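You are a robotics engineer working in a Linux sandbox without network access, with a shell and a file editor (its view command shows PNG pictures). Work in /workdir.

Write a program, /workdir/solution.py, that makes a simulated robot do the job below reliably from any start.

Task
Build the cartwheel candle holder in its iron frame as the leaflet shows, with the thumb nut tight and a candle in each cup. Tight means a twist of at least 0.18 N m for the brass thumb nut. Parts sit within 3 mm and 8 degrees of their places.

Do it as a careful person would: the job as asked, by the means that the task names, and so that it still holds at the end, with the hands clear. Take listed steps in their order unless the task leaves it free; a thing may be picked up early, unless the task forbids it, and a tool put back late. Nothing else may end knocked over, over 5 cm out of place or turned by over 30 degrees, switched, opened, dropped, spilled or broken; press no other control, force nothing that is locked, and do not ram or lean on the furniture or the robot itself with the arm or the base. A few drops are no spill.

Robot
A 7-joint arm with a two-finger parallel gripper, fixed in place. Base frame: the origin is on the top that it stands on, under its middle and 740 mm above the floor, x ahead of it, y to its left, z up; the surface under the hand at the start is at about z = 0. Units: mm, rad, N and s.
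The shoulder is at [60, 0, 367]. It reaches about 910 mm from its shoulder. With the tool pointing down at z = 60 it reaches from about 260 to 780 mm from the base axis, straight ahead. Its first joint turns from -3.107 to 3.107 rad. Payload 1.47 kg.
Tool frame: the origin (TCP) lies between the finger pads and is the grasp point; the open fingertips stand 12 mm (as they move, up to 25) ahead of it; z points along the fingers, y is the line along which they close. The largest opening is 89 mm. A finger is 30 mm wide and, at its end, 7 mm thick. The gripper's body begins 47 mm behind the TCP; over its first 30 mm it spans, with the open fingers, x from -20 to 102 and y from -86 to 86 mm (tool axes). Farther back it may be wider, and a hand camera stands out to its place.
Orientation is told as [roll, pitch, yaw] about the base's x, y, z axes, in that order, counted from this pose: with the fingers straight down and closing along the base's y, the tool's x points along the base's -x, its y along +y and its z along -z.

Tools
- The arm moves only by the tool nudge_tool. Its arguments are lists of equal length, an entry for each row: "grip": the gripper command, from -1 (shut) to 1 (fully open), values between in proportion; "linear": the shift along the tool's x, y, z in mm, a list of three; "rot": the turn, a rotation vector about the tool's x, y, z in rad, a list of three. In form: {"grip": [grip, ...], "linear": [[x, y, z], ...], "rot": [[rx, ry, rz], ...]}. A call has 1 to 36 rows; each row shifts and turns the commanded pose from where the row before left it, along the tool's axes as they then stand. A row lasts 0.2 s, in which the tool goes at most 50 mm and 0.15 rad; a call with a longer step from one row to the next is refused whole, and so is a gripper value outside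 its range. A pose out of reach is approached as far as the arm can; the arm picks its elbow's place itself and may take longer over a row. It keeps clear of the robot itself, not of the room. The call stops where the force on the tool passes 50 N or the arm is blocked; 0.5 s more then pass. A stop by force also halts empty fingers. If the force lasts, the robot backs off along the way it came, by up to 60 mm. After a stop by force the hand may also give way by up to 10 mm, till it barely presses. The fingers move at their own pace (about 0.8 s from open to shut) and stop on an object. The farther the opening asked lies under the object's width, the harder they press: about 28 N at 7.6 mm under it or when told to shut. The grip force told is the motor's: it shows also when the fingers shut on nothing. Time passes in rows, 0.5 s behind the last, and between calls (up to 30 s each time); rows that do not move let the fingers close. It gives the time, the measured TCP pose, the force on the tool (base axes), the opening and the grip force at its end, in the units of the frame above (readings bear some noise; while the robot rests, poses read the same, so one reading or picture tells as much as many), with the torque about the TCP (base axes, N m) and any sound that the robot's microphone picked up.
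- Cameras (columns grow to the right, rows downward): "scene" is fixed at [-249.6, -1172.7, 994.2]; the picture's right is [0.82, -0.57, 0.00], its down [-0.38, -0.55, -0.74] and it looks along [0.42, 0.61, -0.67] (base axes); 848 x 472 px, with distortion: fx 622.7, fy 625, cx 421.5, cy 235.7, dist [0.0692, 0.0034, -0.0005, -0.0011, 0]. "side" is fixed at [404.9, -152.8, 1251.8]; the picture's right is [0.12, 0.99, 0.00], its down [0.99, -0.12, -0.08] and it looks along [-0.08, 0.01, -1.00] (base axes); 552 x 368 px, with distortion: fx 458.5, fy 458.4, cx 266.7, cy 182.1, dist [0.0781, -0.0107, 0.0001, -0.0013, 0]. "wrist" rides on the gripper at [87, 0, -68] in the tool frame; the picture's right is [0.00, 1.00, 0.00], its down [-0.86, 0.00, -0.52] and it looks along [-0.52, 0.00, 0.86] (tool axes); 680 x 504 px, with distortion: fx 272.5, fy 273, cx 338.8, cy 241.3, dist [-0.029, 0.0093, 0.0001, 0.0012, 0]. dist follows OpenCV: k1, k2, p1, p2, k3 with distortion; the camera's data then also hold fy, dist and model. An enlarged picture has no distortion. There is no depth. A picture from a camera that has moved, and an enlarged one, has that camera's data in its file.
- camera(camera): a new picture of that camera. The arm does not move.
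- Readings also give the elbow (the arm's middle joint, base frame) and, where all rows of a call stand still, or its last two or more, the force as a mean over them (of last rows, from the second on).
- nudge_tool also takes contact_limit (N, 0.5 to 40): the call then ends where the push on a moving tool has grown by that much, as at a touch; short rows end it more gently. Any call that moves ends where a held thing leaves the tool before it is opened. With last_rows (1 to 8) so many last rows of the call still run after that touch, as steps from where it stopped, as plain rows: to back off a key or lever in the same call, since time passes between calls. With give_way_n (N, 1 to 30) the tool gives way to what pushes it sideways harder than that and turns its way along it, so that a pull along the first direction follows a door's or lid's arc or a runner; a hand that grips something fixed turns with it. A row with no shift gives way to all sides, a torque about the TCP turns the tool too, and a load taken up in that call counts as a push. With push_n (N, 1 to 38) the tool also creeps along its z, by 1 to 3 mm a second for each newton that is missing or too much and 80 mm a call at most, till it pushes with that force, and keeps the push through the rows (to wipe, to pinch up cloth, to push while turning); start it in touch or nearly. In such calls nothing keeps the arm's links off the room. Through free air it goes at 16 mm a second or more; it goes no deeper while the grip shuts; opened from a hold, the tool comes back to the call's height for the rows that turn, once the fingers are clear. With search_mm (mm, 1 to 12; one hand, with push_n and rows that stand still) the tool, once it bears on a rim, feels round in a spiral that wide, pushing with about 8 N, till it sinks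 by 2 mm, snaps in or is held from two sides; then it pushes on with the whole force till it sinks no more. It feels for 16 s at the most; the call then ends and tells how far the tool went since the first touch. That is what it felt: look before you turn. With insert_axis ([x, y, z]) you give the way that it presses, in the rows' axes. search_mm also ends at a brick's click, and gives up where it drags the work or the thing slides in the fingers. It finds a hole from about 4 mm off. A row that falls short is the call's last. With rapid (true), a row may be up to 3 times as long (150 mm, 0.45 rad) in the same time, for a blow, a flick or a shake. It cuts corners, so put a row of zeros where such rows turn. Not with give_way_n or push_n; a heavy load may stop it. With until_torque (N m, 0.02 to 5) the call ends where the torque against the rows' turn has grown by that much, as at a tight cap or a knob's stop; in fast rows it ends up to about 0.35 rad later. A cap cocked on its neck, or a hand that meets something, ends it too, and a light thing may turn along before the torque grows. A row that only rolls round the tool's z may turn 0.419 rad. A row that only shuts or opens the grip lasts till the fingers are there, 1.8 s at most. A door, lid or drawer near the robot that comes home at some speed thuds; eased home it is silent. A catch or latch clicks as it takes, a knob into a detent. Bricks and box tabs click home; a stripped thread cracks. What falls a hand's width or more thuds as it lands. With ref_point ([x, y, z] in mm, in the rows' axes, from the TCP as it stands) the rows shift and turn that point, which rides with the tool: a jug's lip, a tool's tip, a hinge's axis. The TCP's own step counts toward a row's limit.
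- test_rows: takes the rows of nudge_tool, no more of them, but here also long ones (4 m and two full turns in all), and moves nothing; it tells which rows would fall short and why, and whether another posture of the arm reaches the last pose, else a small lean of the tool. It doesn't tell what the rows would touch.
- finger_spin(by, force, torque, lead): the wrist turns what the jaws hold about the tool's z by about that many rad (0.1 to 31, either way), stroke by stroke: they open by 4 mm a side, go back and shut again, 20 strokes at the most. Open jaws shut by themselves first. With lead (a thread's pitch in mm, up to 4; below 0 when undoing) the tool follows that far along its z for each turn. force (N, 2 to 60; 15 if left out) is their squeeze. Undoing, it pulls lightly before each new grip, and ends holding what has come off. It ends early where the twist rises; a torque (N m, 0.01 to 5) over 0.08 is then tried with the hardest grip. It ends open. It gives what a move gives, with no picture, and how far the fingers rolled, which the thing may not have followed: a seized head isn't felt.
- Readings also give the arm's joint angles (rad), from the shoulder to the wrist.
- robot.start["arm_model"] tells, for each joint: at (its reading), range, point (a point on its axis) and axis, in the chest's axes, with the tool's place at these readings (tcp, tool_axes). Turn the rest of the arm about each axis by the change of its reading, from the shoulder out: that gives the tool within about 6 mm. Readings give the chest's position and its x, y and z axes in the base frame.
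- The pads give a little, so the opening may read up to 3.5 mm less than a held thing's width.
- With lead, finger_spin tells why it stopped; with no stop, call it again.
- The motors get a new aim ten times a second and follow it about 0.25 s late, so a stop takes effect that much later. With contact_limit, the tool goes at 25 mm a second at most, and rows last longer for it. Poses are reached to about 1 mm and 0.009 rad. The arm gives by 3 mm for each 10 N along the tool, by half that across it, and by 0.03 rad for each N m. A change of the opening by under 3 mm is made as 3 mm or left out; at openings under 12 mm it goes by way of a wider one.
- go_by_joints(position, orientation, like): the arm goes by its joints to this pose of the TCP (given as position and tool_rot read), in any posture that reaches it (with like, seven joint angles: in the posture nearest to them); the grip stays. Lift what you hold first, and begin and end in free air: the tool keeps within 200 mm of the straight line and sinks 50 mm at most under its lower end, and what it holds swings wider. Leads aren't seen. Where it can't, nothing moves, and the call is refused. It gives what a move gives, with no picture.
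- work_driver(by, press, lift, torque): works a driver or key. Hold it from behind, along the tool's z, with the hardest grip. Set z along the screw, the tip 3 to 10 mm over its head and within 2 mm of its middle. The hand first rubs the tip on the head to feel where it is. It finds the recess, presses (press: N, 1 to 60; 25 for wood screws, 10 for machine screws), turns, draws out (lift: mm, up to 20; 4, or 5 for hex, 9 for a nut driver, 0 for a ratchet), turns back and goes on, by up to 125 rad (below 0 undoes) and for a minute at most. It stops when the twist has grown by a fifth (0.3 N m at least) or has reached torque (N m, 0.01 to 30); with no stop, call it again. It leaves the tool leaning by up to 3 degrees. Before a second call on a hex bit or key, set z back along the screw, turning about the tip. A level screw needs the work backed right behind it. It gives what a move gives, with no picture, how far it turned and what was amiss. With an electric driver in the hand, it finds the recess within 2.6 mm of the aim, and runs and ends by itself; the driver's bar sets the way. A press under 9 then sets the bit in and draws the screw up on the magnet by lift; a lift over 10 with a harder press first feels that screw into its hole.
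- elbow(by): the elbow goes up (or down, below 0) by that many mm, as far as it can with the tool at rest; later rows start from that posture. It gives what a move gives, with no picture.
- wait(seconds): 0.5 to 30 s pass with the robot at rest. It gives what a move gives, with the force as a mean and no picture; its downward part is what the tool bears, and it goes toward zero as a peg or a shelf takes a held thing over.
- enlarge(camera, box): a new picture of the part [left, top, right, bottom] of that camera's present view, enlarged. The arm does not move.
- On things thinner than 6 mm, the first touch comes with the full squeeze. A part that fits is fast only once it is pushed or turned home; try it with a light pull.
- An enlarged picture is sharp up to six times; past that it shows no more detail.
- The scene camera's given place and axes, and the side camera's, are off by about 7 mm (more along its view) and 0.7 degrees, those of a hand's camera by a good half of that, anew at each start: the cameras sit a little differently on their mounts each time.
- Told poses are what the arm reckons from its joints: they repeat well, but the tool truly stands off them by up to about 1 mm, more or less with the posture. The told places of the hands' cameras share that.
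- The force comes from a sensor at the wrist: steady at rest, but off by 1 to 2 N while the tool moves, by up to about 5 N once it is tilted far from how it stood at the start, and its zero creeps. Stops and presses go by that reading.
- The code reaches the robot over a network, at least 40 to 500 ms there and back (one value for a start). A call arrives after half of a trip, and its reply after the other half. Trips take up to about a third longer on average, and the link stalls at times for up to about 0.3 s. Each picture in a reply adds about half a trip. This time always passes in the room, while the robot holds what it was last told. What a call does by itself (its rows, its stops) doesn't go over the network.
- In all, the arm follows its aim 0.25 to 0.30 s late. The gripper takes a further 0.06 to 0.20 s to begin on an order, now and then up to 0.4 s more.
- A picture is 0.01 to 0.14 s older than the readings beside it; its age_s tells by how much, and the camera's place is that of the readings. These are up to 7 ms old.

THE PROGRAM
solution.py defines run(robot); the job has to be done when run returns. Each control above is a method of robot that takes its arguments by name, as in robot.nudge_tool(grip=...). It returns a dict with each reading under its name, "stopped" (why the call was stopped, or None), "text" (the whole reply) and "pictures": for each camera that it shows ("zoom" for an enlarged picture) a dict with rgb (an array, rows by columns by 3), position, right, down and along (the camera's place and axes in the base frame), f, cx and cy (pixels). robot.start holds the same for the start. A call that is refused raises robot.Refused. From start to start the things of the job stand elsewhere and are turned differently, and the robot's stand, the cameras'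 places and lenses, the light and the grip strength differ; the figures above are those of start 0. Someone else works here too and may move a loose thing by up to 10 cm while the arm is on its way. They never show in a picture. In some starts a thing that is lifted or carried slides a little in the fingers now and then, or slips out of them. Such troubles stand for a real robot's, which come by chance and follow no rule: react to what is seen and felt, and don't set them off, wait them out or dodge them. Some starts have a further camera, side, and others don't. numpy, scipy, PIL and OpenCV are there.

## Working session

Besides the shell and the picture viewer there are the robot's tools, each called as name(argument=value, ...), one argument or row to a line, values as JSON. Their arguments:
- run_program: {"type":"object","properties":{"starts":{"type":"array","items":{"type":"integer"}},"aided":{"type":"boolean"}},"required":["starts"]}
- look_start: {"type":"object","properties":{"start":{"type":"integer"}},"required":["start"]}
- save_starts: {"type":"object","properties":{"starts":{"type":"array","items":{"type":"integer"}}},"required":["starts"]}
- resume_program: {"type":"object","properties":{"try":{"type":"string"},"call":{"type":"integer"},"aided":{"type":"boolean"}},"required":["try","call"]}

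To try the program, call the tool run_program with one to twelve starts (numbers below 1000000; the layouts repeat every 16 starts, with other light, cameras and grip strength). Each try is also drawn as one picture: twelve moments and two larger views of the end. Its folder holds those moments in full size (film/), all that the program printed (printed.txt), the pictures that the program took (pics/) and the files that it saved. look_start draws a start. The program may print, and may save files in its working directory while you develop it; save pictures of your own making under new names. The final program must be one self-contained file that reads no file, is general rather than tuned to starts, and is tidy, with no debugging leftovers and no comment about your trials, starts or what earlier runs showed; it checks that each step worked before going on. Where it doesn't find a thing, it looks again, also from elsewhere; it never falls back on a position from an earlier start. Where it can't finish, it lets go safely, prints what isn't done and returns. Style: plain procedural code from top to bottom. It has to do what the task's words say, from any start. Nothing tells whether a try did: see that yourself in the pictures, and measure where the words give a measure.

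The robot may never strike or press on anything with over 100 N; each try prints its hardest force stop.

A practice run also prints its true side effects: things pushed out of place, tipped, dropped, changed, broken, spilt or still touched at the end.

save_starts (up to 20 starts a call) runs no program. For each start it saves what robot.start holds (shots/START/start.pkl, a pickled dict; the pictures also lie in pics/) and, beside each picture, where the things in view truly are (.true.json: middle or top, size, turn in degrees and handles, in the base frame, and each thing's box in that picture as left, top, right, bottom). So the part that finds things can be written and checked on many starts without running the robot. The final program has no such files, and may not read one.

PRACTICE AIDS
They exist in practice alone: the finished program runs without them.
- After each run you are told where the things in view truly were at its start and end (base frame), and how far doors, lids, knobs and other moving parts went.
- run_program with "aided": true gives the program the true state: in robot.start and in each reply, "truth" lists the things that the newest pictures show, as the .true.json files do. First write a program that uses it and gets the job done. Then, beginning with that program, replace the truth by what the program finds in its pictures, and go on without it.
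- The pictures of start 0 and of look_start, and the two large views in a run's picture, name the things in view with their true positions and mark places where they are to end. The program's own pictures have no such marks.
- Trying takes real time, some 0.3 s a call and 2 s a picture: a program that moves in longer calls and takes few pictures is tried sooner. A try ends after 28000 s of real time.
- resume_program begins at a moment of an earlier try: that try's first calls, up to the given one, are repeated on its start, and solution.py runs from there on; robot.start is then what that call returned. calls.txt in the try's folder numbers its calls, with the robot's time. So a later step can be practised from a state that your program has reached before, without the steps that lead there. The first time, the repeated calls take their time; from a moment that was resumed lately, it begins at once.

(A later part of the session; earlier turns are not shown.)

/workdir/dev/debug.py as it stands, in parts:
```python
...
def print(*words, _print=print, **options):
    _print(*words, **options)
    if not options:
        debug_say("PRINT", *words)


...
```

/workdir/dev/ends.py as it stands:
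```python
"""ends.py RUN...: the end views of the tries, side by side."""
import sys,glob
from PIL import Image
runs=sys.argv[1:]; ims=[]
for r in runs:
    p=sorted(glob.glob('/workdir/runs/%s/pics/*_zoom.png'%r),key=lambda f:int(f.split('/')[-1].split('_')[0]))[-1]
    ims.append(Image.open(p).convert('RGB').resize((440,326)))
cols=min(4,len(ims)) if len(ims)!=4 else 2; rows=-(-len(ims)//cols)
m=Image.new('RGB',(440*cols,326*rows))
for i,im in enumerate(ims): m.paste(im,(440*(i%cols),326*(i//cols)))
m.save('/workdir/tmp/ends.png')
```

View /workdir/tmp/ends.png

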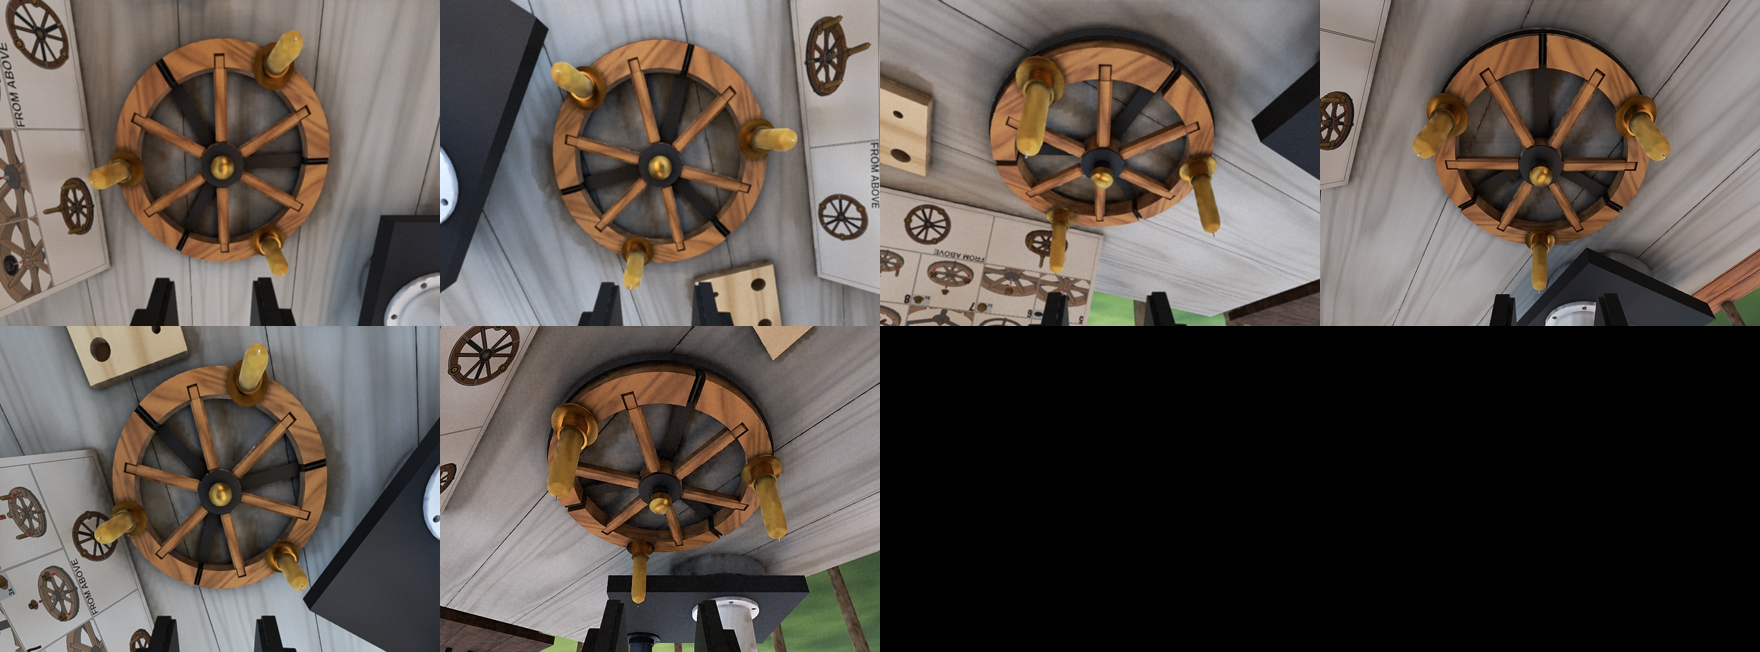

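run_program(
  starts=[128,129,130,131,132],
  aided=false,
)

```text
start 128: the program ran to its end; ended at 1044 s after 477 calls; force stops 0; side effects: none; picture: runs/067_start128/film.png
truly, at the start (base frame, mm): iron wheel frame middle [327.0, -168.0, 32.0], turned -5.0 degrees; curved rim piece middle [345.0, 56.0, 13.0], turned 91.0 degrees; brass candle cup middle [560.0, -526.0, 18.0], turned 137.0 degrees; beeswax candle middle [430.0, -385.0, 56.0], turned -90.0 degrees; curved rim piece middle [300.0, 132.0, 13.0], turned 90.0 degrees; brass candle cup middle [287.0, -672.0, 18.0], turned -83.0 degrees; beeswax candle middle [430.0, -465.0, 56.0], turned -90.0 degrees; curved rim piece middle [301.0, 239.0, 13.0], turned 98.0 degrees; brass candle cup middle [507.0, -435.0, 18.0], turned -172.0 degrees; beeswax candle middle [430.0, -545.0, 56.0], turned -90.0 degrees; slotted wheel hub middle [316.0, 417.0, 13.0], turned -12.0 degrees; wheel spoke middle [230.0, -355.0, 8.0], turned 0.0 degrees; wheel spoke middle [216.0, -412.0, 8.0], turned 163.0 degrees; wheel spoke middle [456.0, -648.0, 8.0], turned 76.0 degrees; wheel spoke middle [263.0, -497.0, 8.0], turned -26.0 degrees; wheel spoke middle [76.0, -484.0, 8.0], turned -142.0 degrees
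truly, at the end (base frame, mm): iron wheel frame middle [325.0, -167.0, 32.0], turned -5.0 degrees; curved rim piece middle [283.0, -77.0, 26.0], turned 115.0 degrees; brass candle cup middle [254.0, -271.0, 45.0], turned 133.0 degrees; beeswax candle middle [273.0, -53.0, 94.0], turned -65.0 degrees; curved rim piece middle [269.0, -249.0, 26.0], turned -125.0 degrees; brass candle cup middle [452.0, -177.0, 45.0], turned -28.0 degrees; beeswax candle middle [452.0, -177.0, 94.0], turned -65.0 degrees; curved rim piece middle [425.0, -175.0, 26.0], turned -4.0 degrees; brass candle cup middle [273.0, -53.0, 45.0], turned -149.0 degrees; beeswax candle middle [254.0, -272.0, 94.0], turned -80.0 degrees; slotted wheel hub middle [325.0, -168.0, 26.0], turned -125.0 degrees; wheel spoke middle [320.0, -238.0, 32.0], turned -95.0 degrees; wheel spoke middle [389.0, -137.0, 32.0], turned -154.0 degrees; wheel spoke middle [383.0, -207.0, 32.0], turned 146.0 degrees; wheel spoke middle [332.0, -98.0, 32.0], turned -95.0 degrees; wheel spoke middle [268.0, -127.0, 32.0], turned -35.0 degrees
The nut took a twist of 0.30 N m.
The candle holder is built, with the nut tight and a candle in each cup.

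start 129: the program ran to its end; ended at 1093 s after 503 calls; force stops 0; side effects: none; picture: runs/067_start129/film.png
truly, at the start (base frame, mm): iron wheel frame middle [274.0, -201.0, 32.0], turned -1.0 degrees; curved rim piece middle [299.0, 5.0, 13.0], turned 92.0 degrees; brass candle cup middle [20.0, -236.0, 18.0], turned -173.0 degrees; beeswax candle middle [380.0, -435.0, 56.0], turned -90.0 degrees; curved rim piece middle [250.0, 81.0, 13.0], turned 90.0 degrees; brass candle cup middle [452.0, -458.0, 18.0], turned 150.0 degrees; beeswax candle middle [380.0, -515.0, 56.0], turned -90.0 degrees; curved rim piece middle [243.0, 194.0, 13.0], turned 104.0 degrees; brass candle cup middle [227.0, -661.0, 18.0], turned 50.0 degrees; beeswax candle middle [380.0, -595.0, 56.0], turned -90.0 degrees; slotted wheel hub middle [465.0, 229.0, 13.0], turned -34.0 degrees; wheel spoke middle [-11.0, -332.0, 8.0], turned 168.0 degrees; wheel spoke middle [375.0, -378.0, 8.0], turned 7.0 degrees; wheel spoke middle [367.0, -732.0, 8.0], turned 101.0 degrees; wheel spoke middle [141.0, -442.0, 8.0], turned 3.0 degrees; wheel spoke middle [246.0, -440.0, 8.0], turned 102.0 degrees
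truly, at the end (base frame, mm): iron wheel frame middle [274.0, -201.0, 32.0], turned -1.0 degrees; curved rim piece middle [223.0, -287.0, 26.0], turned -120.0 degrees; brass candle cup middle [211.0, -92.0, 45.0], turned -99.0 degrees; beeswax candle middle [211.0, -92.0, 94.0], turned 93.0 degrees; curved rim piece middle [225.0, -115.0, 26.0], turned 119.0 degrees; brass candle cup middle [401.0, -203.0, 45.0], turned 150.0 degrees; beeswax candle middle [401.0, -203.0, 94.0], turned -61.0 degrees; curved rim piece middle [374.0, -202.0, 26.0], turned -1.0 degrees; brass candle cup middle [210.0, -310.0, 45.0], turned 65.0 degrees; beeswax candle middle [210.0, -311.0, 94.0], turned -91.0 degrees; slotted wheel hub middle [273.0, -201.0, 26.0], turned 180.0 degrees; wheel spoke middle [212.0, -166.0, 32.0], turned 150.0 degrees; wheel spoke middle [212.0, -236.0, 32.0], turned 30.0 degrees; wheel spoke middle [334.0, -237.0, 32.0], turned 150.0 degrees; wheel spoke middle [274.0, -131.0, 32.0], turned -91.0 degrees; wheel spoke middle [336.0, -166.0, 32.0], turned -151.0 degrees
The nut took a twist of 0.25 N m.
Trying again, because the cup is no longer where it was.
The candle holder is built, with the nut tight and a candle in each cup.

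start 130: the program ran to its end; ended at 1117 s after 511 calls; force stops 0; side effects: none; picture: runs/067_start130/film.png
truly, at the start (base frame, mm): iron wheel frame middle [310.0, -200.0, 32.0], turned 0.0 degrees; curved rim piece middle [300.0, 14.0, 13.0], turned 90.0 degrees; brass candle cup middle [305.0, -392.0, 18.0], turned 148.0 degrees; beeswax candle middle [430.0, -435.0, 56.0], turned -90.0 degrees; curved rim piece middle [300.0, 82.0, 13.0], turned 90.0 degrees; brass candle cup middle [537.0, -491.0, 18.0], turned -142.0 degrees; beeswax candle middle [430.0, -515.0, 56.0], turned -90.0 degrees; curved rim piece middle [300.0, 150.0, 13.0], turned 90.0 degrees; brass candle cup middle [316.0, -577.0, 17.0], turned 96.0 degrees; beeswax candle middle [430.0, -595.0, 56.0], turned -90.0 degrees; slotted wheel hub middle [170.0, 324.0, 13.0], turned -109.0 degrees; wheel spoke middle [68.0, -261.0, 8.0], turned 12.0 degrees; wheel spoke middle [219.0, -441.0, 8.0], turned 113.0 degrees; wheel spoke middle [222.0, -706.0, 8.0], turned 80.0 degrees; wheel spoke middle [154.0, -533.0, 8.0], turned -14.0 degrees; wheel spoke middle [58.0, -554.0, 8.0], turned -78.0 degrees
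truly, at the end (base frame, mm): iron wheel frame middle [310.0, -198.0, 32.0], turned 0.0 degrees; curved rim piece middle [260.0, -111.0, 26.0], turned 120.0 degrees; brass candle cup middle [437.0, -198.0, 45.0], turned 178.0 degrees; beeswax candle middle [247.0, -87.0, 94.0], turned 75.0 degrees; curved rim piece middle [261.0, -285.0, 26.0], turned -120.0 degrees; brass candle cup middle [248.0, -308.0, 45.0], turned -156.0 degrees; beeswax candle middle [437.0, -198.0, 94.0], turned -60.0 degrees; curved rim piece middle [410.0, -198.0, 26.0], turned 0.0 degrees; brass candle cup middle [247.0, -88.0, 45.0], turned 72.0 degrees; beeswax candle middle [248.0, -309.0, 94.0], turned -89.0 degrees; slotted wheel hub middle [310.0, -199.0, 26.0], turned 60.0 degrees; wheel spoke middle [370.0, -164.0, 32.0], turned -149.0 degrees; wheel spoke middle [249.0, -234.0, 32.0], turned -149.0 degrees; wheel spoke middle [310.0, -128.0, 32.0], turned 90.0 degrees; wheel spoke middle [310.0, -269.0, 32.0], turned -90.0 degrees; wheel spoke middle [249.0, -163.0, 32.0], turned -31.0 degrees
The nut took a twist of 0.25 N m.
The candle holder is built, with the nut tight and a candle in each cup.

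start 131: the program ran to its end; ended at 1127 s after 485 calls; force stops 0; side effects: none; picture: runs/067_start131/film.png
truly, at the start (base frame, mm): iron wheel frame middle [318.0, -270.0, 32.0], turned 0.0 degrees; curved rim piece middle [266.0, -42.0, 13.0], turned 88.0 degrees; brass candle cup middle [621.0, -523.0, 18.0], turned -124.0 degrees; beeswax candle middle [430.0, -485.0, 56.0], turned -90.0 degrees; curved rim piece middle [300.0, 32.0, 13.0], turned 90.0 degrees; brass candle cup middle [317.0, -546.0, 17.0], turned 101.0 degrees; beeswax candle middle [430.0, -565.0, 56.0], turned -90.0 degrees; curved rim piece middle [300.0, 100.0, 13.0], turned 90.0 degrees; brass candle cup middle [612.0, -420.0, 18.0], turned 75.0 degrees; beeswax candle middle [430.0, -645.0, 56.0], turned -90.0 degrees; slotted wheel hub middle [114.0, 235.0, 13.0], turned -93.0 degrees; wheel spoke middle [95.0, -377.0, 8.0], turned 72.0 degrees; wheel spoke middle [199.0, -480.0, 8.0], turned -4.0 degrees; wheel spoke middle [134.0, -533.0, 8.0], turned -12.0 degrees; wheel spoke middle [214.0, -589.0, 8.0], turned -1.0 degrees; wheel spoke middle [198.0, -787.0, 8.0], turned -80.0 degrees
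truly, at the end (base frame, mm): iron wheel frame middle [316.0, -271.0, 32.0], turned 0.0 degrees; curved rim piece middle [267.0, -358.0, 26.0], turned -120.0 degrees; brass candle cup middle [254.0, -381.0, 45.0], turned -137.0 degrees; beeswax candle middle [444.0, -272.0, 94.0], turned -59.0 degrees; curved rim piece middle [268.0, -185.0, 26.0], turned 120.0 degrees; brass candle cup middle [444.0, -272.0, 45.0], turned 59.0 degrees; beeswax candle middle [255.0, -161.0, 94.0], turned -75.0 degrees; curved rim piece middle [417.0, -272.0, 26.0], turned 0.0 degrees; brass candle cup middle [255.0, -161.0, 45.0], turned 164.0 degrees; beeswax candle middle [254.0, -381.0, 94.0], turned -90.0 degrees; slotted wheel hub middle [317.0, -271.0, 26.0], turned -60.0 degrees; wheel spoke middle [256.0, -306.0, 32.0], turned -149.0 degrees; wheel spoke middle [378.0, -236.0, 32.0], turned 29.0 degrees; wheel spoke middle [378.0, -306.0, 32.0], turned -30.0 degrees; wheel spoke middle [317.0, -201.0, 32.0], turned -90.0 degrees; wheel spoke middle [317.0, -342.0, 32.0], turned -90.0 degrees
Trying again, because the arm did not get where it should.
The nut took a twist of 0.28 N m.
The candle holder is built, with the nut tight and a candle in each cup.

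start 132: the program ran to its end; ended at 1004 s after 485 calls; force stops 0; side effects: none; picture: runs/067_start132/film.png
truly, at the start (base frame, mm): iron wheel frame middle [344.0, -193.0, 32.0], turned 2.0 degrees; curved rim piece middle [300.0, 14.0, 13.0], turned 90.0 degrees; brass candle cup middle [46.0, -282.0, 18.0], turned -81.0 degrees; beeswax candle middle [425.0, -411.0, 56.0], turned -86.0 degrees; curved rim piece middle [300.0, 82.0, 13.0], turned 90.0 degrees; brass candle cup middle [168.0, -708.0, 18.0], turned 164.0 degrees; beeswax candle middle [431.0, -491.0, 56.0], turned -86.0 degrees; curved rim piece middle [296.0, 186.0, 13.0], turned 96.0 degrees; brass candle cup middle [536.0, -578.0, 18.0], turned 115.0 degrees; beeswax candle middle [436.0, -571.0, 56.0], turned -86.0 degrees; slotted wheel hub middle [283.0, 365.0, 13.0], turned -169.0 degrees; wheel spoke middle [81.0, -414.0, 8.0], turned -120.0 degrees; wheel spoke middle [468.0, -711.0, 8.0], turned 143.0 degrees; wheel spoke middle [218.0, -433.0, 8.0], turned 27.0 degrees; wheel spoke middle [230.0, -538.0, 8.0], turned 0.0 degrees; wheel spoke middle [164.0, -502.0, 8.0], turned -175.0 degrees
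truly, at the end (base frame, mm): iron wheel frame middle [343.0, -193.0, 32.0], turned 2.0 degrees; curved rim piece middle [298.0, -282.0, 26.0], turned -117.0 degrees; brass candle cup middle [277.0, -86.0, 45.0], turned -16.0 degrees; beeswax candle middle [277.0, -86.0, 94.0], turned -86.0 degrees; curved rim piece middle [290.0, -108.0, 26.0], turned 122.0 degrees; brass candle cup middle [470.0, -187.0, 45.0], turned -148.0 degrees; beeswax candle middle [471.0, -187.0, 94.0], turned -57.0 degrees; curved rim piece middle [443.0, -188.0, 26.0], turned 3.0 degrees; brass candle cup middle [285.0, -306.0, 45.0], turned 107.0 degrees; beeswax candle middle [285.0, -307.0, 94.0], turned -87.0 degrees; slotted wheel hub middle [343.0, -193.0, 26.0], turned 63.0 degrees; wheel spoke middle [403.0, -155.0, 32.0], turned 33.0 degrees; wheel spoke middle [406.0, -225.0, 32.0], turned 153.0 degrees; wheel spoke middle [347.0, -264.0, 32.0], turned 93.0 degrees; wheel spoke middle [341.0, -123.0, 32.0], turned -88.0 degrees; wheel spoke middle [284.0, -232.0, 32.0], turned -147.0 degrees
Trying again, because the arm was stopped on its way: stopped in row 3: the arm was blocked (arm near the robot's body); the commanded pose is now the measured one.
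The nut took a twist of 0.32 N m.
The candle holder is built, with the nut tight and a candle in each cup.
```

```bash
cd /workdir && md5sum solution.py dev/final_c.py
```

```text
1b2cec46faaa59fe3af1e66a0dbb7616  solution.py
1b2cec46faaa59fe3af1e66a0dbb7616  dev/final_c.py
```

run_program(
  starts=[133,134,135,137,139],
  aided=false,
)

```text
start 133: the program ran to its end; ended at 1147 s after 486 calls; force stops 0; side effects: none; picture: runs/068_start133/film.png
truly, at the start (base frame, mm): iron wheel frame middle [287.0, -193.0, 32.0], turned 3.0 degrees; curved rim piece middle [300.0, 13.0, 13.0], turned 90.0 degrees; brass candle cup middle [362.0, -385.0, 17.0], turned -22.0 degrees; beeswax candle middle [453.0, -424.0, 56.0], turned -85.0 degrees; curved rim piece middle [300.0, 81.0, 13.0], turned 90.0 degrees; brass candle cup middle [404.0, -668.0, 18.0], turned -1.0 degrees; beeswax candle middle [460.0, -504.0, 56.0], turned -85.0 degrees; curved rim piece middle [267.0, 167.0, 13.0], turned 87.0 degrees; brass candle cup middle [221.0, -754.0, 18.0], turned -45.0 degrees; beeswax candle middle [466.0, -583.0, 56.0], turned -85.0 degrees; slotted wheel hub middle [204.0, 274.0, 13.0], turned -104.0 degrees; wheel spoke middle [89.0, -396.0, 8.0], turned 110.0 degrees; wheel spoke middle [199.0, -435.0, 8.0], turned -9.0 degrees; wheel spoke middle [175.0, -483.0, 8.0], turned 8.0 degrees; wheel spoke middle [266.0, -544.0, 8.0], turned 5.0 degrees; wheel spoke middle [112.0, -691.0, 8.0], turned 122.0 degrees
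truly, at the end (base frame, mm): iron wheel frame middle [286.0, -192.0, 32.0], turned 3.0 degrees; curved rim piece middle [233.0, -109.0, 26.0], turned 123.0 degrees; brass candle cup middle [219.0, -87.0, 45.0], turned 28.0 degrees; beeswax candle middle [219.0, -87.0, 94.0], turned 138.0 degrees; curved rim piece middle [240.0, -281.0, 26.0], turned -117.0 degrees; brass candle cup middle [229.0, -305.0, 45.0], turned -15.0 degrees; beeswax candle middle [413.0, -187.0, 94.0], turned -57.0 degrees; curved rim piece middle [386.0, -187.0, 26.0], turned 3.0 degrees; brass candle cup middle [413.0, -187.0, 45.0], turned 3.0 degrees; beeswax candle middle [229.0, -305.0, 94.0], turned -89.0 degrees; slotted wheel hub middle [286.0, -192.0, 26.0], turned 124.0 degrees; wheel spoke middle [224.0, -161.0, 32.0], turned 153.0 degrees; wheel spoke middle [283.0, -123.0, 32.0], turned -87.0 degrees; wheel spoke middle [227.0, -231.0, 32.0], turned 33.0 degrees; wheel spoke middle [346.0, -154.0, 32.0], turned 33.0 degrees; wheel spoke middle [349.0, -225.0, 32.0], turned 153.0 degrees
The nut took a twist of 0.27 N m.
Trying again, because there is no free way.
Trying again, because there is no free way.
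The candle holder is built, with the nut tight and a candle in each cup.

start 134: the program ran to its end; ended at 1071 s after 497 calls; force stops 0; side effects: none; picture: runs/068_start134/film.png
truly, at the start (base frame, mm): iron wheel frame middle [293.0, 166.0, 32.0], turned 44.0 degrees; curved rim piece middle [132.0, 292.0, 13.0], turned 135.0 degrees; brass candle cup middle [776.0, -21.0, 18.0], turned 139.0 degrees; beeswax candle middle [541.0, 67.0, 56.0], turned -45.0 degrees; curved rim piece middle [84.0, 340.0, 13.0], turned 135.0 degrees; brass candle cup middle [608.0, 120.0, 18.0], turned 90.0 degrees; beeswax candle middle [598.0, 11.0, 56.0], turned -45.0 degrees; curved rim piece middle [36.0, 388.0, 13.0], turned 135.0 degrees; brass candle cup middle [675.0, -252.0, 18.0], turned -74.0 degrees; beeswax candle middle [654.0, -46.0, 56.0], turned -45.0 degrees; slotted wheel hub middle [-221.0, 424.0, 13.0], turned -174.0 degrees; wheel spoke middle [325.0, -214.0, 8.0], turned -90.0 degrees; wheel spoke middle [375.0, -54.0, 8.0], turned -145.0 degrees; wheel spoke middle [426.0, -141.0, 8.0], turned 52.0 degrees; wheel spoke middle [524.0, -101.0, 8.0], turned 134.0 degrees; wheel spoke middle [389.0, -340.0, 8.0], turned 168.0 degrees
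truly, at the end (base frame, mm): iron wheel frame middle [307.0, 166.0, 32.0], turned 44.0 degrees; curved rim piece middle [211.0, 193.0, 26.0], turned 164.0 degrees; brass candle cup middle [397.0, 255.0, 45.0], turned 167.0 degrees; beeswax candle middle [186.0, 200.0, 94.0], turned -60.0 degrees; curved rim piece middle [332.0, 70.0, 26.0], turned -75.0 degrees; brass candle cup middle [186.0, 200.0, 45.0], turned 90.0 degrees; beeswax candle middle [397.0, 255.0, 94.0], turned -1.0 degrees; curved rim piece middle [378.0, 236.0, 26.0], turned 44.0 degrees; brass candle cup middle [340.0, 44.0, 45.0], turned -44.0 degrees; beeswax candle middle [339.0, 44.0, 94.0], turned -31.0 degrees; slotted wheel hub middle [307.0, 167.0, 26.0], turned 45.0 degrees; wheel spoke middle [289.0, 98.0, 32.0], turned 75.0 degrees; wheel spoke middle [239.0, 149.0, 32.0], turned -165.0 degrees; wheel spoke middle [258.0, 217.0, 32.0], turned 135.0 degrees; wheel spoke middle [375.0, 184.0, 32.0], turned -166.0 degrees; wheel spoke middle [325.0, 234.0, 32.0], turned -105.0 degrees
Trying again, because the hand met something on its way down to the rim.
Trying again, because the rim is no longer where it was.
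The nut took a twist of 0.27 N m.
The candle holder is built, with the nut tight and a candle in each cup.

start 135: the program ran to its end; ended at 959 s after 452 calls; force stops 0; side effects: none; picture: runs/068_start135/film.png
truly, at the start (base frame, mm): iron wheel frame middle [329.0, -210.0, 32.0], turned 4.0 degrees; curved rim piece middle [300.0, 14.0, 13.0], turned 90.0 degrees; brass candle cup middle [316.0, -455.0, 17.0], turned 82.0 degrees; beeswax candle middle [430.0, -435.0, 56.0], turned -90.0 degrees; curved rim piece middle [325.0, 106.0, 13.0], turned 97.0 degrees; brass candle cup middle [504.0, -438.0, 18.0], turned 5.0 degrees; beeswax candle middle [430.0, -515.0, 56.0], turned -90.0 degrees; curved rim piece middle [537.0, 307.0, 13.0], turned -13.0 degrees; brass candle cup middle [457.0, -664.0, 18.0], turned 149.0 degrees; beeswax candle middle [430.0, -595.0, 56.0], turned -90.0 degrees; slotted wheel hub middle [216.0, 413.0, 13.0], turned -6.0 degrees; wheel spoke middle [129.0, -541.0, 8.0], turned 78.0 degrees; wheel spoke middle [81.0, -241.0, 8.0], turned 136.0 degrees; wheel spoke middle [235.0, -447.0, 8.0], turned 122.0 degrees; wheel spoke middle [221.0, -566.0, 8.0], turned 4.0 degrees; wheel spoke middle [166.0, -740.0, 8.0], turned 51.0 degrees
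truly, at the end (base frame, mm): iron wheel frame middle [328.0, -210.0, 32.0], turned 4.0 degrees; curved rim piece middle [273.0, -128.0, 26.0], turned 124.0 degrees; brass candle cup middle [259.0, -106.0, 45.0], turned 53.0 degrees; beeswax candle middle [259.0, -106.0, 94.0], turned -42.0 degrees; curved rim piece middle [428.0, -203.0, 26.0], turned 4.0 degrees; brass candle cup middle [455.0, -201.0, 45.0], turned 23.0 degrees; beeswax candle middle [455.0, -202.0, 94.0], turned -56.0 degrees; curved rim piece middle [285.0, -299.0, 26.0], turned -116.0 degrees; brass candle cup middle [273.0, -323.0, 45.0], turned 138.0 degrees; beeswax candle middle [273.0, -324.0, 94.0], turned -86.0 degrees; slotted wheel hub middle [328.0, -210.0, 26.0], turned -177.0 degrees; wheel spoke middle [324.0, -140.0, 32.0], turned 94.0 degrees; wheel spoke middle [270.0, -249.0, 32.0], turned -146.0 degrees; wheel spoke middle [333.0, -280.0, 32.0], turned 94.0 degrees; wheel spoke middle [265.0, -179.0, 32.0], turned -26.0 degrees; wheel spoke middle [392.0, -241.0, 32.0], turned 155.0 degrees
The nut took a twist of 0.32 N m.
The candle holder is built, with the nut tight and a candle in each cup.

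start 137: the program ran to its end; ended at 958 s after 482 calls; force stops 0; side effects: none; picture: runs/068_start137/film.png
truly, at the start (base frame, mm): iron wheel frame middle [343.0, -233.0, 32.0], turned 1.0 degrees; curved rim piece middle [255.0, -6.0, 13.0], turned 89.0 degrees; brass candle cup middle [275.0, -618.0, 18.0], turned 142.0 degrees; beeswax candle middle [430.0, -435.0, 56.0], turned -90.0 degrees; curved rim piece middle [300.0, 82.0, 13.0], turned 90.0 degrees; brass candle cup middle [103.0, -552.0, 18.0], turned 177.0 degrees; beeswax candle middle [430.0, -515.0, 56.0], turned -90.0 degrees; curved rim piece middle [303.0, 161.0, 13.0], turned 92.0 degrees; brass candle cup middle [416.0, -743.0, 18.0], turned 58.0 degrees; beeswax candle middle [430.0, -595.0, 56.0], turned -90.0 degrees; slotted wheel hub middle [489.0, 282.0, 13.0], turned 98.0 degrees; wheel spoke middle [238.0, -404.0, 8.0], turned -1.0 degrees; wheel spoke middle [254.0, -469.0, 8.0], turned 0.0 degrees; wheel spoke middle [91.0, -346.0, 8.0], turned 129.0 degrees; wheel spoke middle [512.0, -521.0, 8.0], turned 78.0 degrees; wheel spoke middle [178.0, -714.0, 8.0], turned 149.0 degrees
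truly, at the end (base frame, mm): iron wheel frame middle [344.0, -232.0, 32.0], turned 1.0 degrees; curved rim piece middle [295.0, -320.0, 26.0], turned -119.0 degrees; brass candle cup middle [280.0, -124.0, 45.0], turned -171.0 degrees; beeswax candle middle [471.0, -232.0, 94.0], turned -74.0 degrees; curved rim piece middle [293.0, -147.0, 26.0], turned 121.0 degrees; brass candle cup middle [471.0, -231.0, 45.0], turned -122.0 degrees; beeswax candle middle [280.0, -124.0, 94.0], turned -60.0 degrees; curved rim piece middle [444.0, -231.0, 26.0], turned 1.0 degrees; brass candle cup middle [283.0, -344.0, 45.0], turned 58.0 degrees; beeswax candle middle [283.0, -344.0, 94.0], turned -90.0 degrees; slotted wheel hub middle [343.0, -232.0, 26.0], turned -2.0 degrees; wheel spoke middle [283.0, -268.0, 32.0], turned 32.0 degrees; wheel spoke middle [344.0, -303.0, 32.0], turned -88.0 degrees; wheel spoke middle [405.0, -196.0, 32.0], turned -149.0 degrees; wheel spoke middle [283.0, -197.0, 32.0], turned 151.0 degrees; wheel spoke middle [405.0, -267.0, 32.0], turned 151.0 degrees
The nut took a twist of 0.31 N m.
The candle holder is built, with the nut tight and a candle in each cup.

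start 139: the program ran to its end; ended at 1066 s after 488 calls; force stops 0; side effects: none; picture: runs/068_start139/film.png
truly, at the start (base frame, mm): iron wheel frame middle [338.0, -200.0, 32.0], turned 0.0 degrees; curved rim piece middle [275.0, 5.0, 13.0], turned 88.0 degrees; brass candle cup middle [365.0, -388.0, 17.0], turned 82.0 degrees; beeswax candle middle [430.0, -435.0, 56.0], turned -90.0 degrees; curved rim piece middle [300.0, 82.0, 13.0], turned 90.0 degrees; brass candle cup middle [351.0, -704.0, 18.0], turned -113.0 degrees; beeswax candle middle [430.0, -515.0, 56.0], turned -90.0 degrees; curved rim piece middle [316.0, 159.0, 13.0], turned 89.0 degrees; brass candle cup middle [597.0, -610.0, 18.0], turned 48.0 degrees; beeswax candle middle [430.0, -595.0, 56.0], turned -90.0 degrees; slotted wheel hub middle [76.0, 317.0, 13.0], turned 10.0 degrees; wheel spoke middle [258.0, -394.0, 8.0], turned 6.0 degrees; wheel spoke middle [48.0, -316.0, 8.0], turned -50.0 degrees; wheel spoke middle [173.0, -491.0, 8.0], turned 5.0 degrees; wheel spoke middle [26.0, -415.0, 8.0], turned 176.0 degrees; wheel spoke middle [207.0, -529.0, 8.0], turned 0.0 degrees
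truly, at the end (base frame, mm): iron wheel frame middle [337.0, -200.0, 32.0], turned 0.0 degrees; curved rim piece middle [288.0, -287.0, 26.0], turned -119.0 degrees; brass candle cup middle [273.0, -91.0, 45.0], turned 139.0 degrees; beeswax candle middle [273.0, -91.0, 94.0], turned -42.0 degrees; curved rim piece middle [287.0, -114.0, 26.0], turned 120.0 degrees; brass candle cup middle [464.0, -198.0, 45.0], turned -80.0 degrees; beeswax candle middle [464.0, -198.0, 94.0], turned -59.0 degrees; curved rim piece middle [437.0, -198.0, 26.0], turned 1.0 degrees; brass candle cup middle [276.0, -311.0, 45.0], turned 33.0 degrees; beeswax candle middle [276.0, -311.0, 94.0], turned -89.0 degrees; slotted wheel hub middle [337.0, -199.0, 26.0], turned -59.0 degrees; wheel spoke middle [277.0, -236.0, 32.0], turned 31.0 degrees; wheel spoke middle [398.0, -163.0, 32.0], turned 30.0 degrees; wheel spoke middle [399.0, -234.0, 32.0], turned -29.0 degrees; wheel spoke middle [338.0, -269.0, 32.0], turned -89.0 degrees; wheel spoke middle [337.0, -129.0, 32.0], turned -90.0 degrees
The nut took a twist of 0.26 N m.
The candle holder is built, with the nut tight and a candle in each cup.
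```

```bash
cd /workdir && md5sum solution.py dev/final_c.py runs/068_start139/solution.py && python3 dev/ends.py 067_start128 067_start129 067_start130 067_start131 067_start132 068_start133 068_start134 068_start135 068_start137 068_start139 && grep -n -i "debug\|dbg\|open(\|truth\|pickle" solution.py; python3 - <<'E'
import numpy as np
# true end poses as reported: frame (x, y, yaw); rims (x, y, yaw); cups; candles; hub; spokes
T={
124:((344,-190,2),[(292,-106,122),(297,-279,-118),(444,-187,2)],[(284,-303),(278,-84),(471,-186)],[(279,-84),(472,-186),(284,-303)],(345,-191,60),[(346,-261,-88),(285,-227,32),(405,-153,32),(343,-120,-88),(407,-224,153)]),
125:((310,151,45),[(214,177,165),(335,54,-75),(380,223,45)],[(399,242),(189,184),(343,29)],[(189,184),(400,242),(343,28)],(310,151,-135),[(291,83,75),(328,219,-104),(260,201,-45),(243,133,-165),(359,101,134)]),
126:((288,-218,-2),[(389,-220,-1),(241,-130,118),(236,-302,-122)],[(222,-326),(229,-106),(416,-221)],[(228,-105),(416,-222),(222,-326)],(288,-218,56),[(226,-251,29),(229,-180,-32),(286,-288,89),(291,-148,89),(349,-255,149)]),
127:((257,-197,0),[(207,-284,-120),(208,-110,120),(356,-198,0)],[(195,-87),(383,-198),(194,-307)],[(196,-87),(384,-199),(194,-307)],(257,-197,58),[(196,-232,31),(197,-161,150),(319,-163,30),(258,-127,-90),(257,-267,-90)]),
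136:((309,149,45),[(214,175,165),(379,221,45),(336,53,-75)],[(398,240),(343,27),(188,182)],[(188,182),(398,240),(343,27)],(310,150,45),[(260,199,-45),(242,131,-165),(359,100,-45),(327,218,75),(292,82,-105)]),
138:((308,124,45),[(211,150,165),(334,27,-75),(379,194,45)],[(341,2),(399,213),(186,157)],[(185,157),(399,213),(342,1)],(308,124,45),[(258,174,-45),(377,142,15),(290,56,-105),(239,105,15),(358,74,135)]),
128:((325,-167,-5),[(283,-77,115),(269,-249,-125),(425,-175,-4)],[(254,-271),(452,-177),(273,-53)],[(273,-53),(452,-177),(254,-272)],(325,-168,-125),[(320,-238,-95),(389,-137,-154),(383,-207,146),(332,-98,-95),(268,-127,-35)]),
129:((274,-201,-1),[(223,-287,-120),(225,-115,119),(374,-202,-1)],[(211,-92),(401,-203),(210,-310)],[(211,-92),(401,-203),(210,-311)],(273,-201,180),[(212,-166,150),(212,-236,30),(334,-237,150),(274,-131,-91),(336,-166,-151)]),
130:((310,-198,0),[(260,-111,120),(261,-285,-120),(410,-198,0)],[(437,-198),(248,-308),(247,-88)],[(247,-87),(437,-198),(248,-309)],(310,-199,60),[(370,-164,-149),(249,-234,-149),(310,-128,90),(310,-269,-90),(249,-163,-31)]),
131:((316,-271,0),[(267,-358,-120),(268,-185,120),(417,-272,0)],[(254,-381),(444,-272),(255,-161)],[(444,-272),(255,-161),(254,-381)],(317,-271,-60),[(256,-306,-149),(378,-236,29),(378,-306,-30),(317,-201,-90),(317,-342,-90)]),
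132:((343,-193,2),[(298,-282,-117),(290,-108,122),(443,-188,3)],[(277,-86),(470,-187),(285,-306)],[(277,-86),(471,-187),(285,-307)],(343,-193,63),[(403,-155,33),(406,-225,153),(347,-264,93),(341,-123,-88),(284,-232,-147)]),
133:((286,-192,3),[(233,-109,123),(240,-281,-117),(386,-187,3)],[(219,-87),(229,-305),(413,-187)],[(219,-87),(413,-187),(229,-305)],(286,-192,124),[(224,-161,153),(283,-123,-87),(227,-231,33),(346,-154,33),(349,-225,153)]),
134:((307,166,44),[(211,193,164),(332,70,-75),(378,236,44)],[(397,255),(186,200),(340,44)],[(186,200),(397,255),(339,44)],(307,167,45),[(289,98,75),(239,149,-165),(258,217,135),(375,184,-166),(325,234,-105)]),
135:((328,-210,4),[(273,-128,124),(428,-203,4),(285,-299,-116)],[(259,-106),(455,-201),(273,-323)],[(259,-106),(455,-202),(273,-324)],(328,-210,-177),[(324,-140,94),(270,-249,-146),(333,-280,94),(265,-179,-26),(392,-241,155)]),
137:((344,-232,1),[(295,-320,-119),(293,-147,121),(444,-231,1)],[(280,-124),(471,-231),(283,-344)],[(471,-232),(280,-124),(283,-344)],(343,-232,-2),[(283,-268,32),(344,-303,-88),(405,-196,-149),(283,-197,151),(405,-267,151)]),
139:((337,-200,0),[(288,-287,-119),(287,-114,120),(437,-198,1)],[(273,-91),(464,-198),(276,-311)],[(273,-91),(464,-198),(276,-311)],(337,-199,-59),[(277,-236,31),(398,-163,30),(399,-234,-29),(338,-269,-89),(337,-129,-90)]),
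}
def off(p,f,r,angles):
    a=np.radians(f[2]+np.array(angles)); return np.hypot(f[0]+r*np.cos(a)-p[0],f[1]+r*np.sin(a)-p[1]).min()
def ang(a,f,ph,per): return abs((a-f[2]-ph+per/2)%per-per/2)
for s,(f,rims,cups,cands,hub,sp) in T.items():
    print(s,'rim %.1f cup %.1f candle-in-cup %.1f hub %.1f spoke %.1f | deg %d'%(
      max(off(p,f,100,[0,120,240]) for p in rims), max(off(p,f,126.4,[0,120,240]) for p in cups),
      max(min(np.hypot(c[0]-u[0],c[1]-u[1]) for u in cups) for c in cands), off(hub,f,0,[0]),
      max(off(p,f,70.3,range(30,360,60)) for p in sp),
      max([ang(p[2],f,0,120) for p in rims]+[ang(hub[2],f,0,60)]+[ang(p[2],f,30,60) for p in sp])))
E
cat runs/06[678]_start*/printed.txt | sed 's/stopped in row [0-9]*//' | sort | uniq -c
```

```text
1b2cec46faaa59fe3af1e66a0dbb7616  solution.py
1b2cec46faaa59fe3af1e66a0dbb7616  dev/final_c.py
1b2cec46faaa59fe3af1e66a0dbb7616  runs/068_start139/solution.py
124 rim 1.3 cup 1.5 candle-in-cup 1.0 hub 1.4 spoke 1.5 | deg 2
125 rim 1.5 cup 1.7 candle-in-cup 1.0 hub 0.0 spoke 0.9 | deg 1
126 rim 1.8 cup 2.2 candle-in-cup 1.4 hub 0.0 spoke 1.4 | deg 2
127 rim 1.4 cup 1.3 candle-in-cup 1.4 hub 0.0 spoke 1.6 | deg 2
136 rim 1.6 cup 1.7 candle-in-cup 0.0 hub 1.4 spoke 1.5 | deg 0
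138 rim 0.8 cup 1.7 candle-in-cup 1.4 hub 0.0 spoke 1.4 | deg 0
128 rim 1.4 cup 1.6 candle-in-cup 1.0 hub 1.0 spoke 1.5 | deg 1
129 rim 1.6 cup 2.3 candle-in-cup 1.0 hub 1.0 spoke 2.1 | deg 1
130 rim 1.1 cup 1.3 candle-in-cup 1.0 hub 1.0 spoke 1.4 | deg 1
131 rim 2.1 cup 2.3 candle-in-cup 0.0 hub 1.0 spoke 1.2 | deg 1
132 rim 2.1 cup 1.9 candle-in-cup 1.0 hub 0.0 spoke 1.9 | deg 1
133 rim 1.7 cup 2.1 candle-in-cup 0.0 hub 0.0 spoke 1.4 | deg 1
134 rim 1.3 cup 2.5 candle-in-cup 1.0 hub 1.0 spoke 1.4 | deg 1
135 rim 1.3 cup 1.9 candle-in-cup 1.0 hub 0.0 spoke 0.9 | deg 1
137 rim 0.9 cup 1.5 candle-in-cup 1.0 hub 1.0 spoke 1.4 | deg 3
139 rim 2.0 cup 2.7 candle-in-cup 0.0 hub 1.0 spoke 1.9 | deg 1
     16 The candle holder is built, with the nut tight and a candle in each cup.
      2 The nut took a twist of 0.23 N m.
      3 The nut took a twist of 0.25 N m.
      1 The nut took a twist of 0.26 N m.
      3 The nut took a twist of 0.27 N m.
      3 The nut took a twist of 0.28 N m.
      1 The nut took a twist of 0.30 N m.
      1 The nut took a twist of 0.31 N m.
      2 The nut took a twist of 0.32 N m.
      1 Trying again, because the arm did not get where it should.
      2 Trying again, because the arm was stopped on its way: : the arm was blocked (arm near the robot's body); the commanded pose is now the measured one.
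      1 Trying again, because the arm was stopped on its way: : the held thing left the tool; the commanded pose is now the measured one.
      2 Trying again, because the cup is no longer where it was.
      1 Trying again, because the hand met something on its way down to the rim.
      3 Trying again, because the rim is no longer where it was.
      2 Trying again, because the spoke is no longer where it was.
      2 Trying again, because there is no free way.
```

View /workdir/tmp/ends.png

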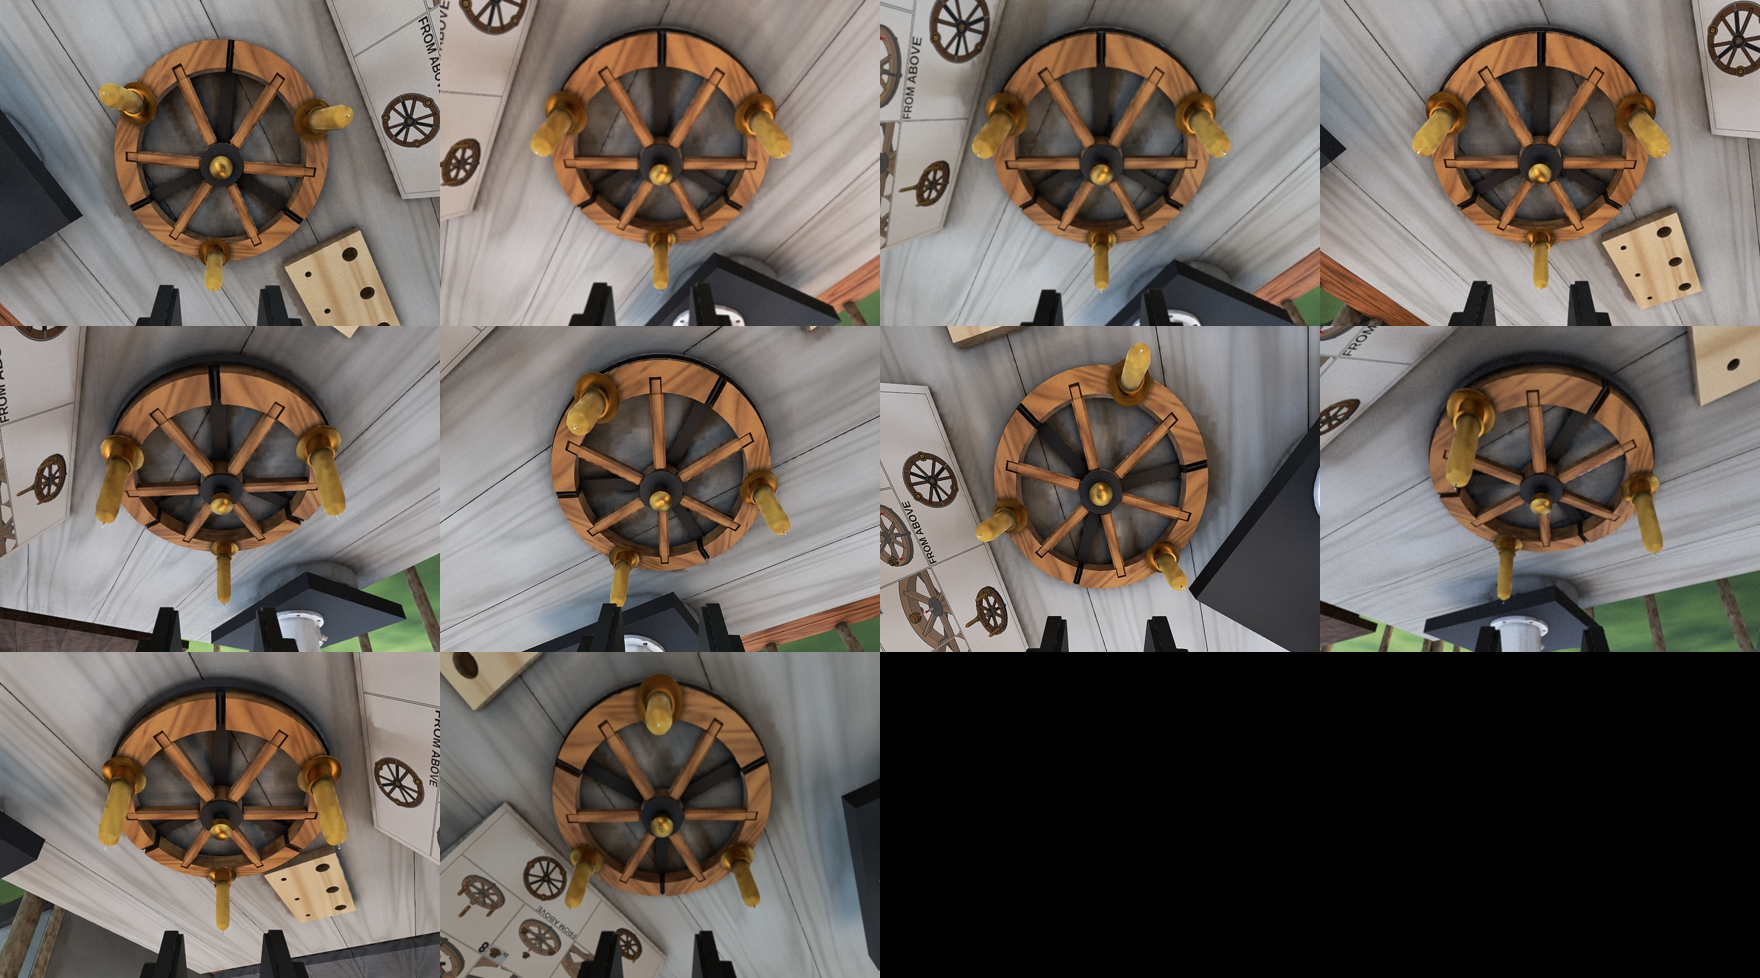

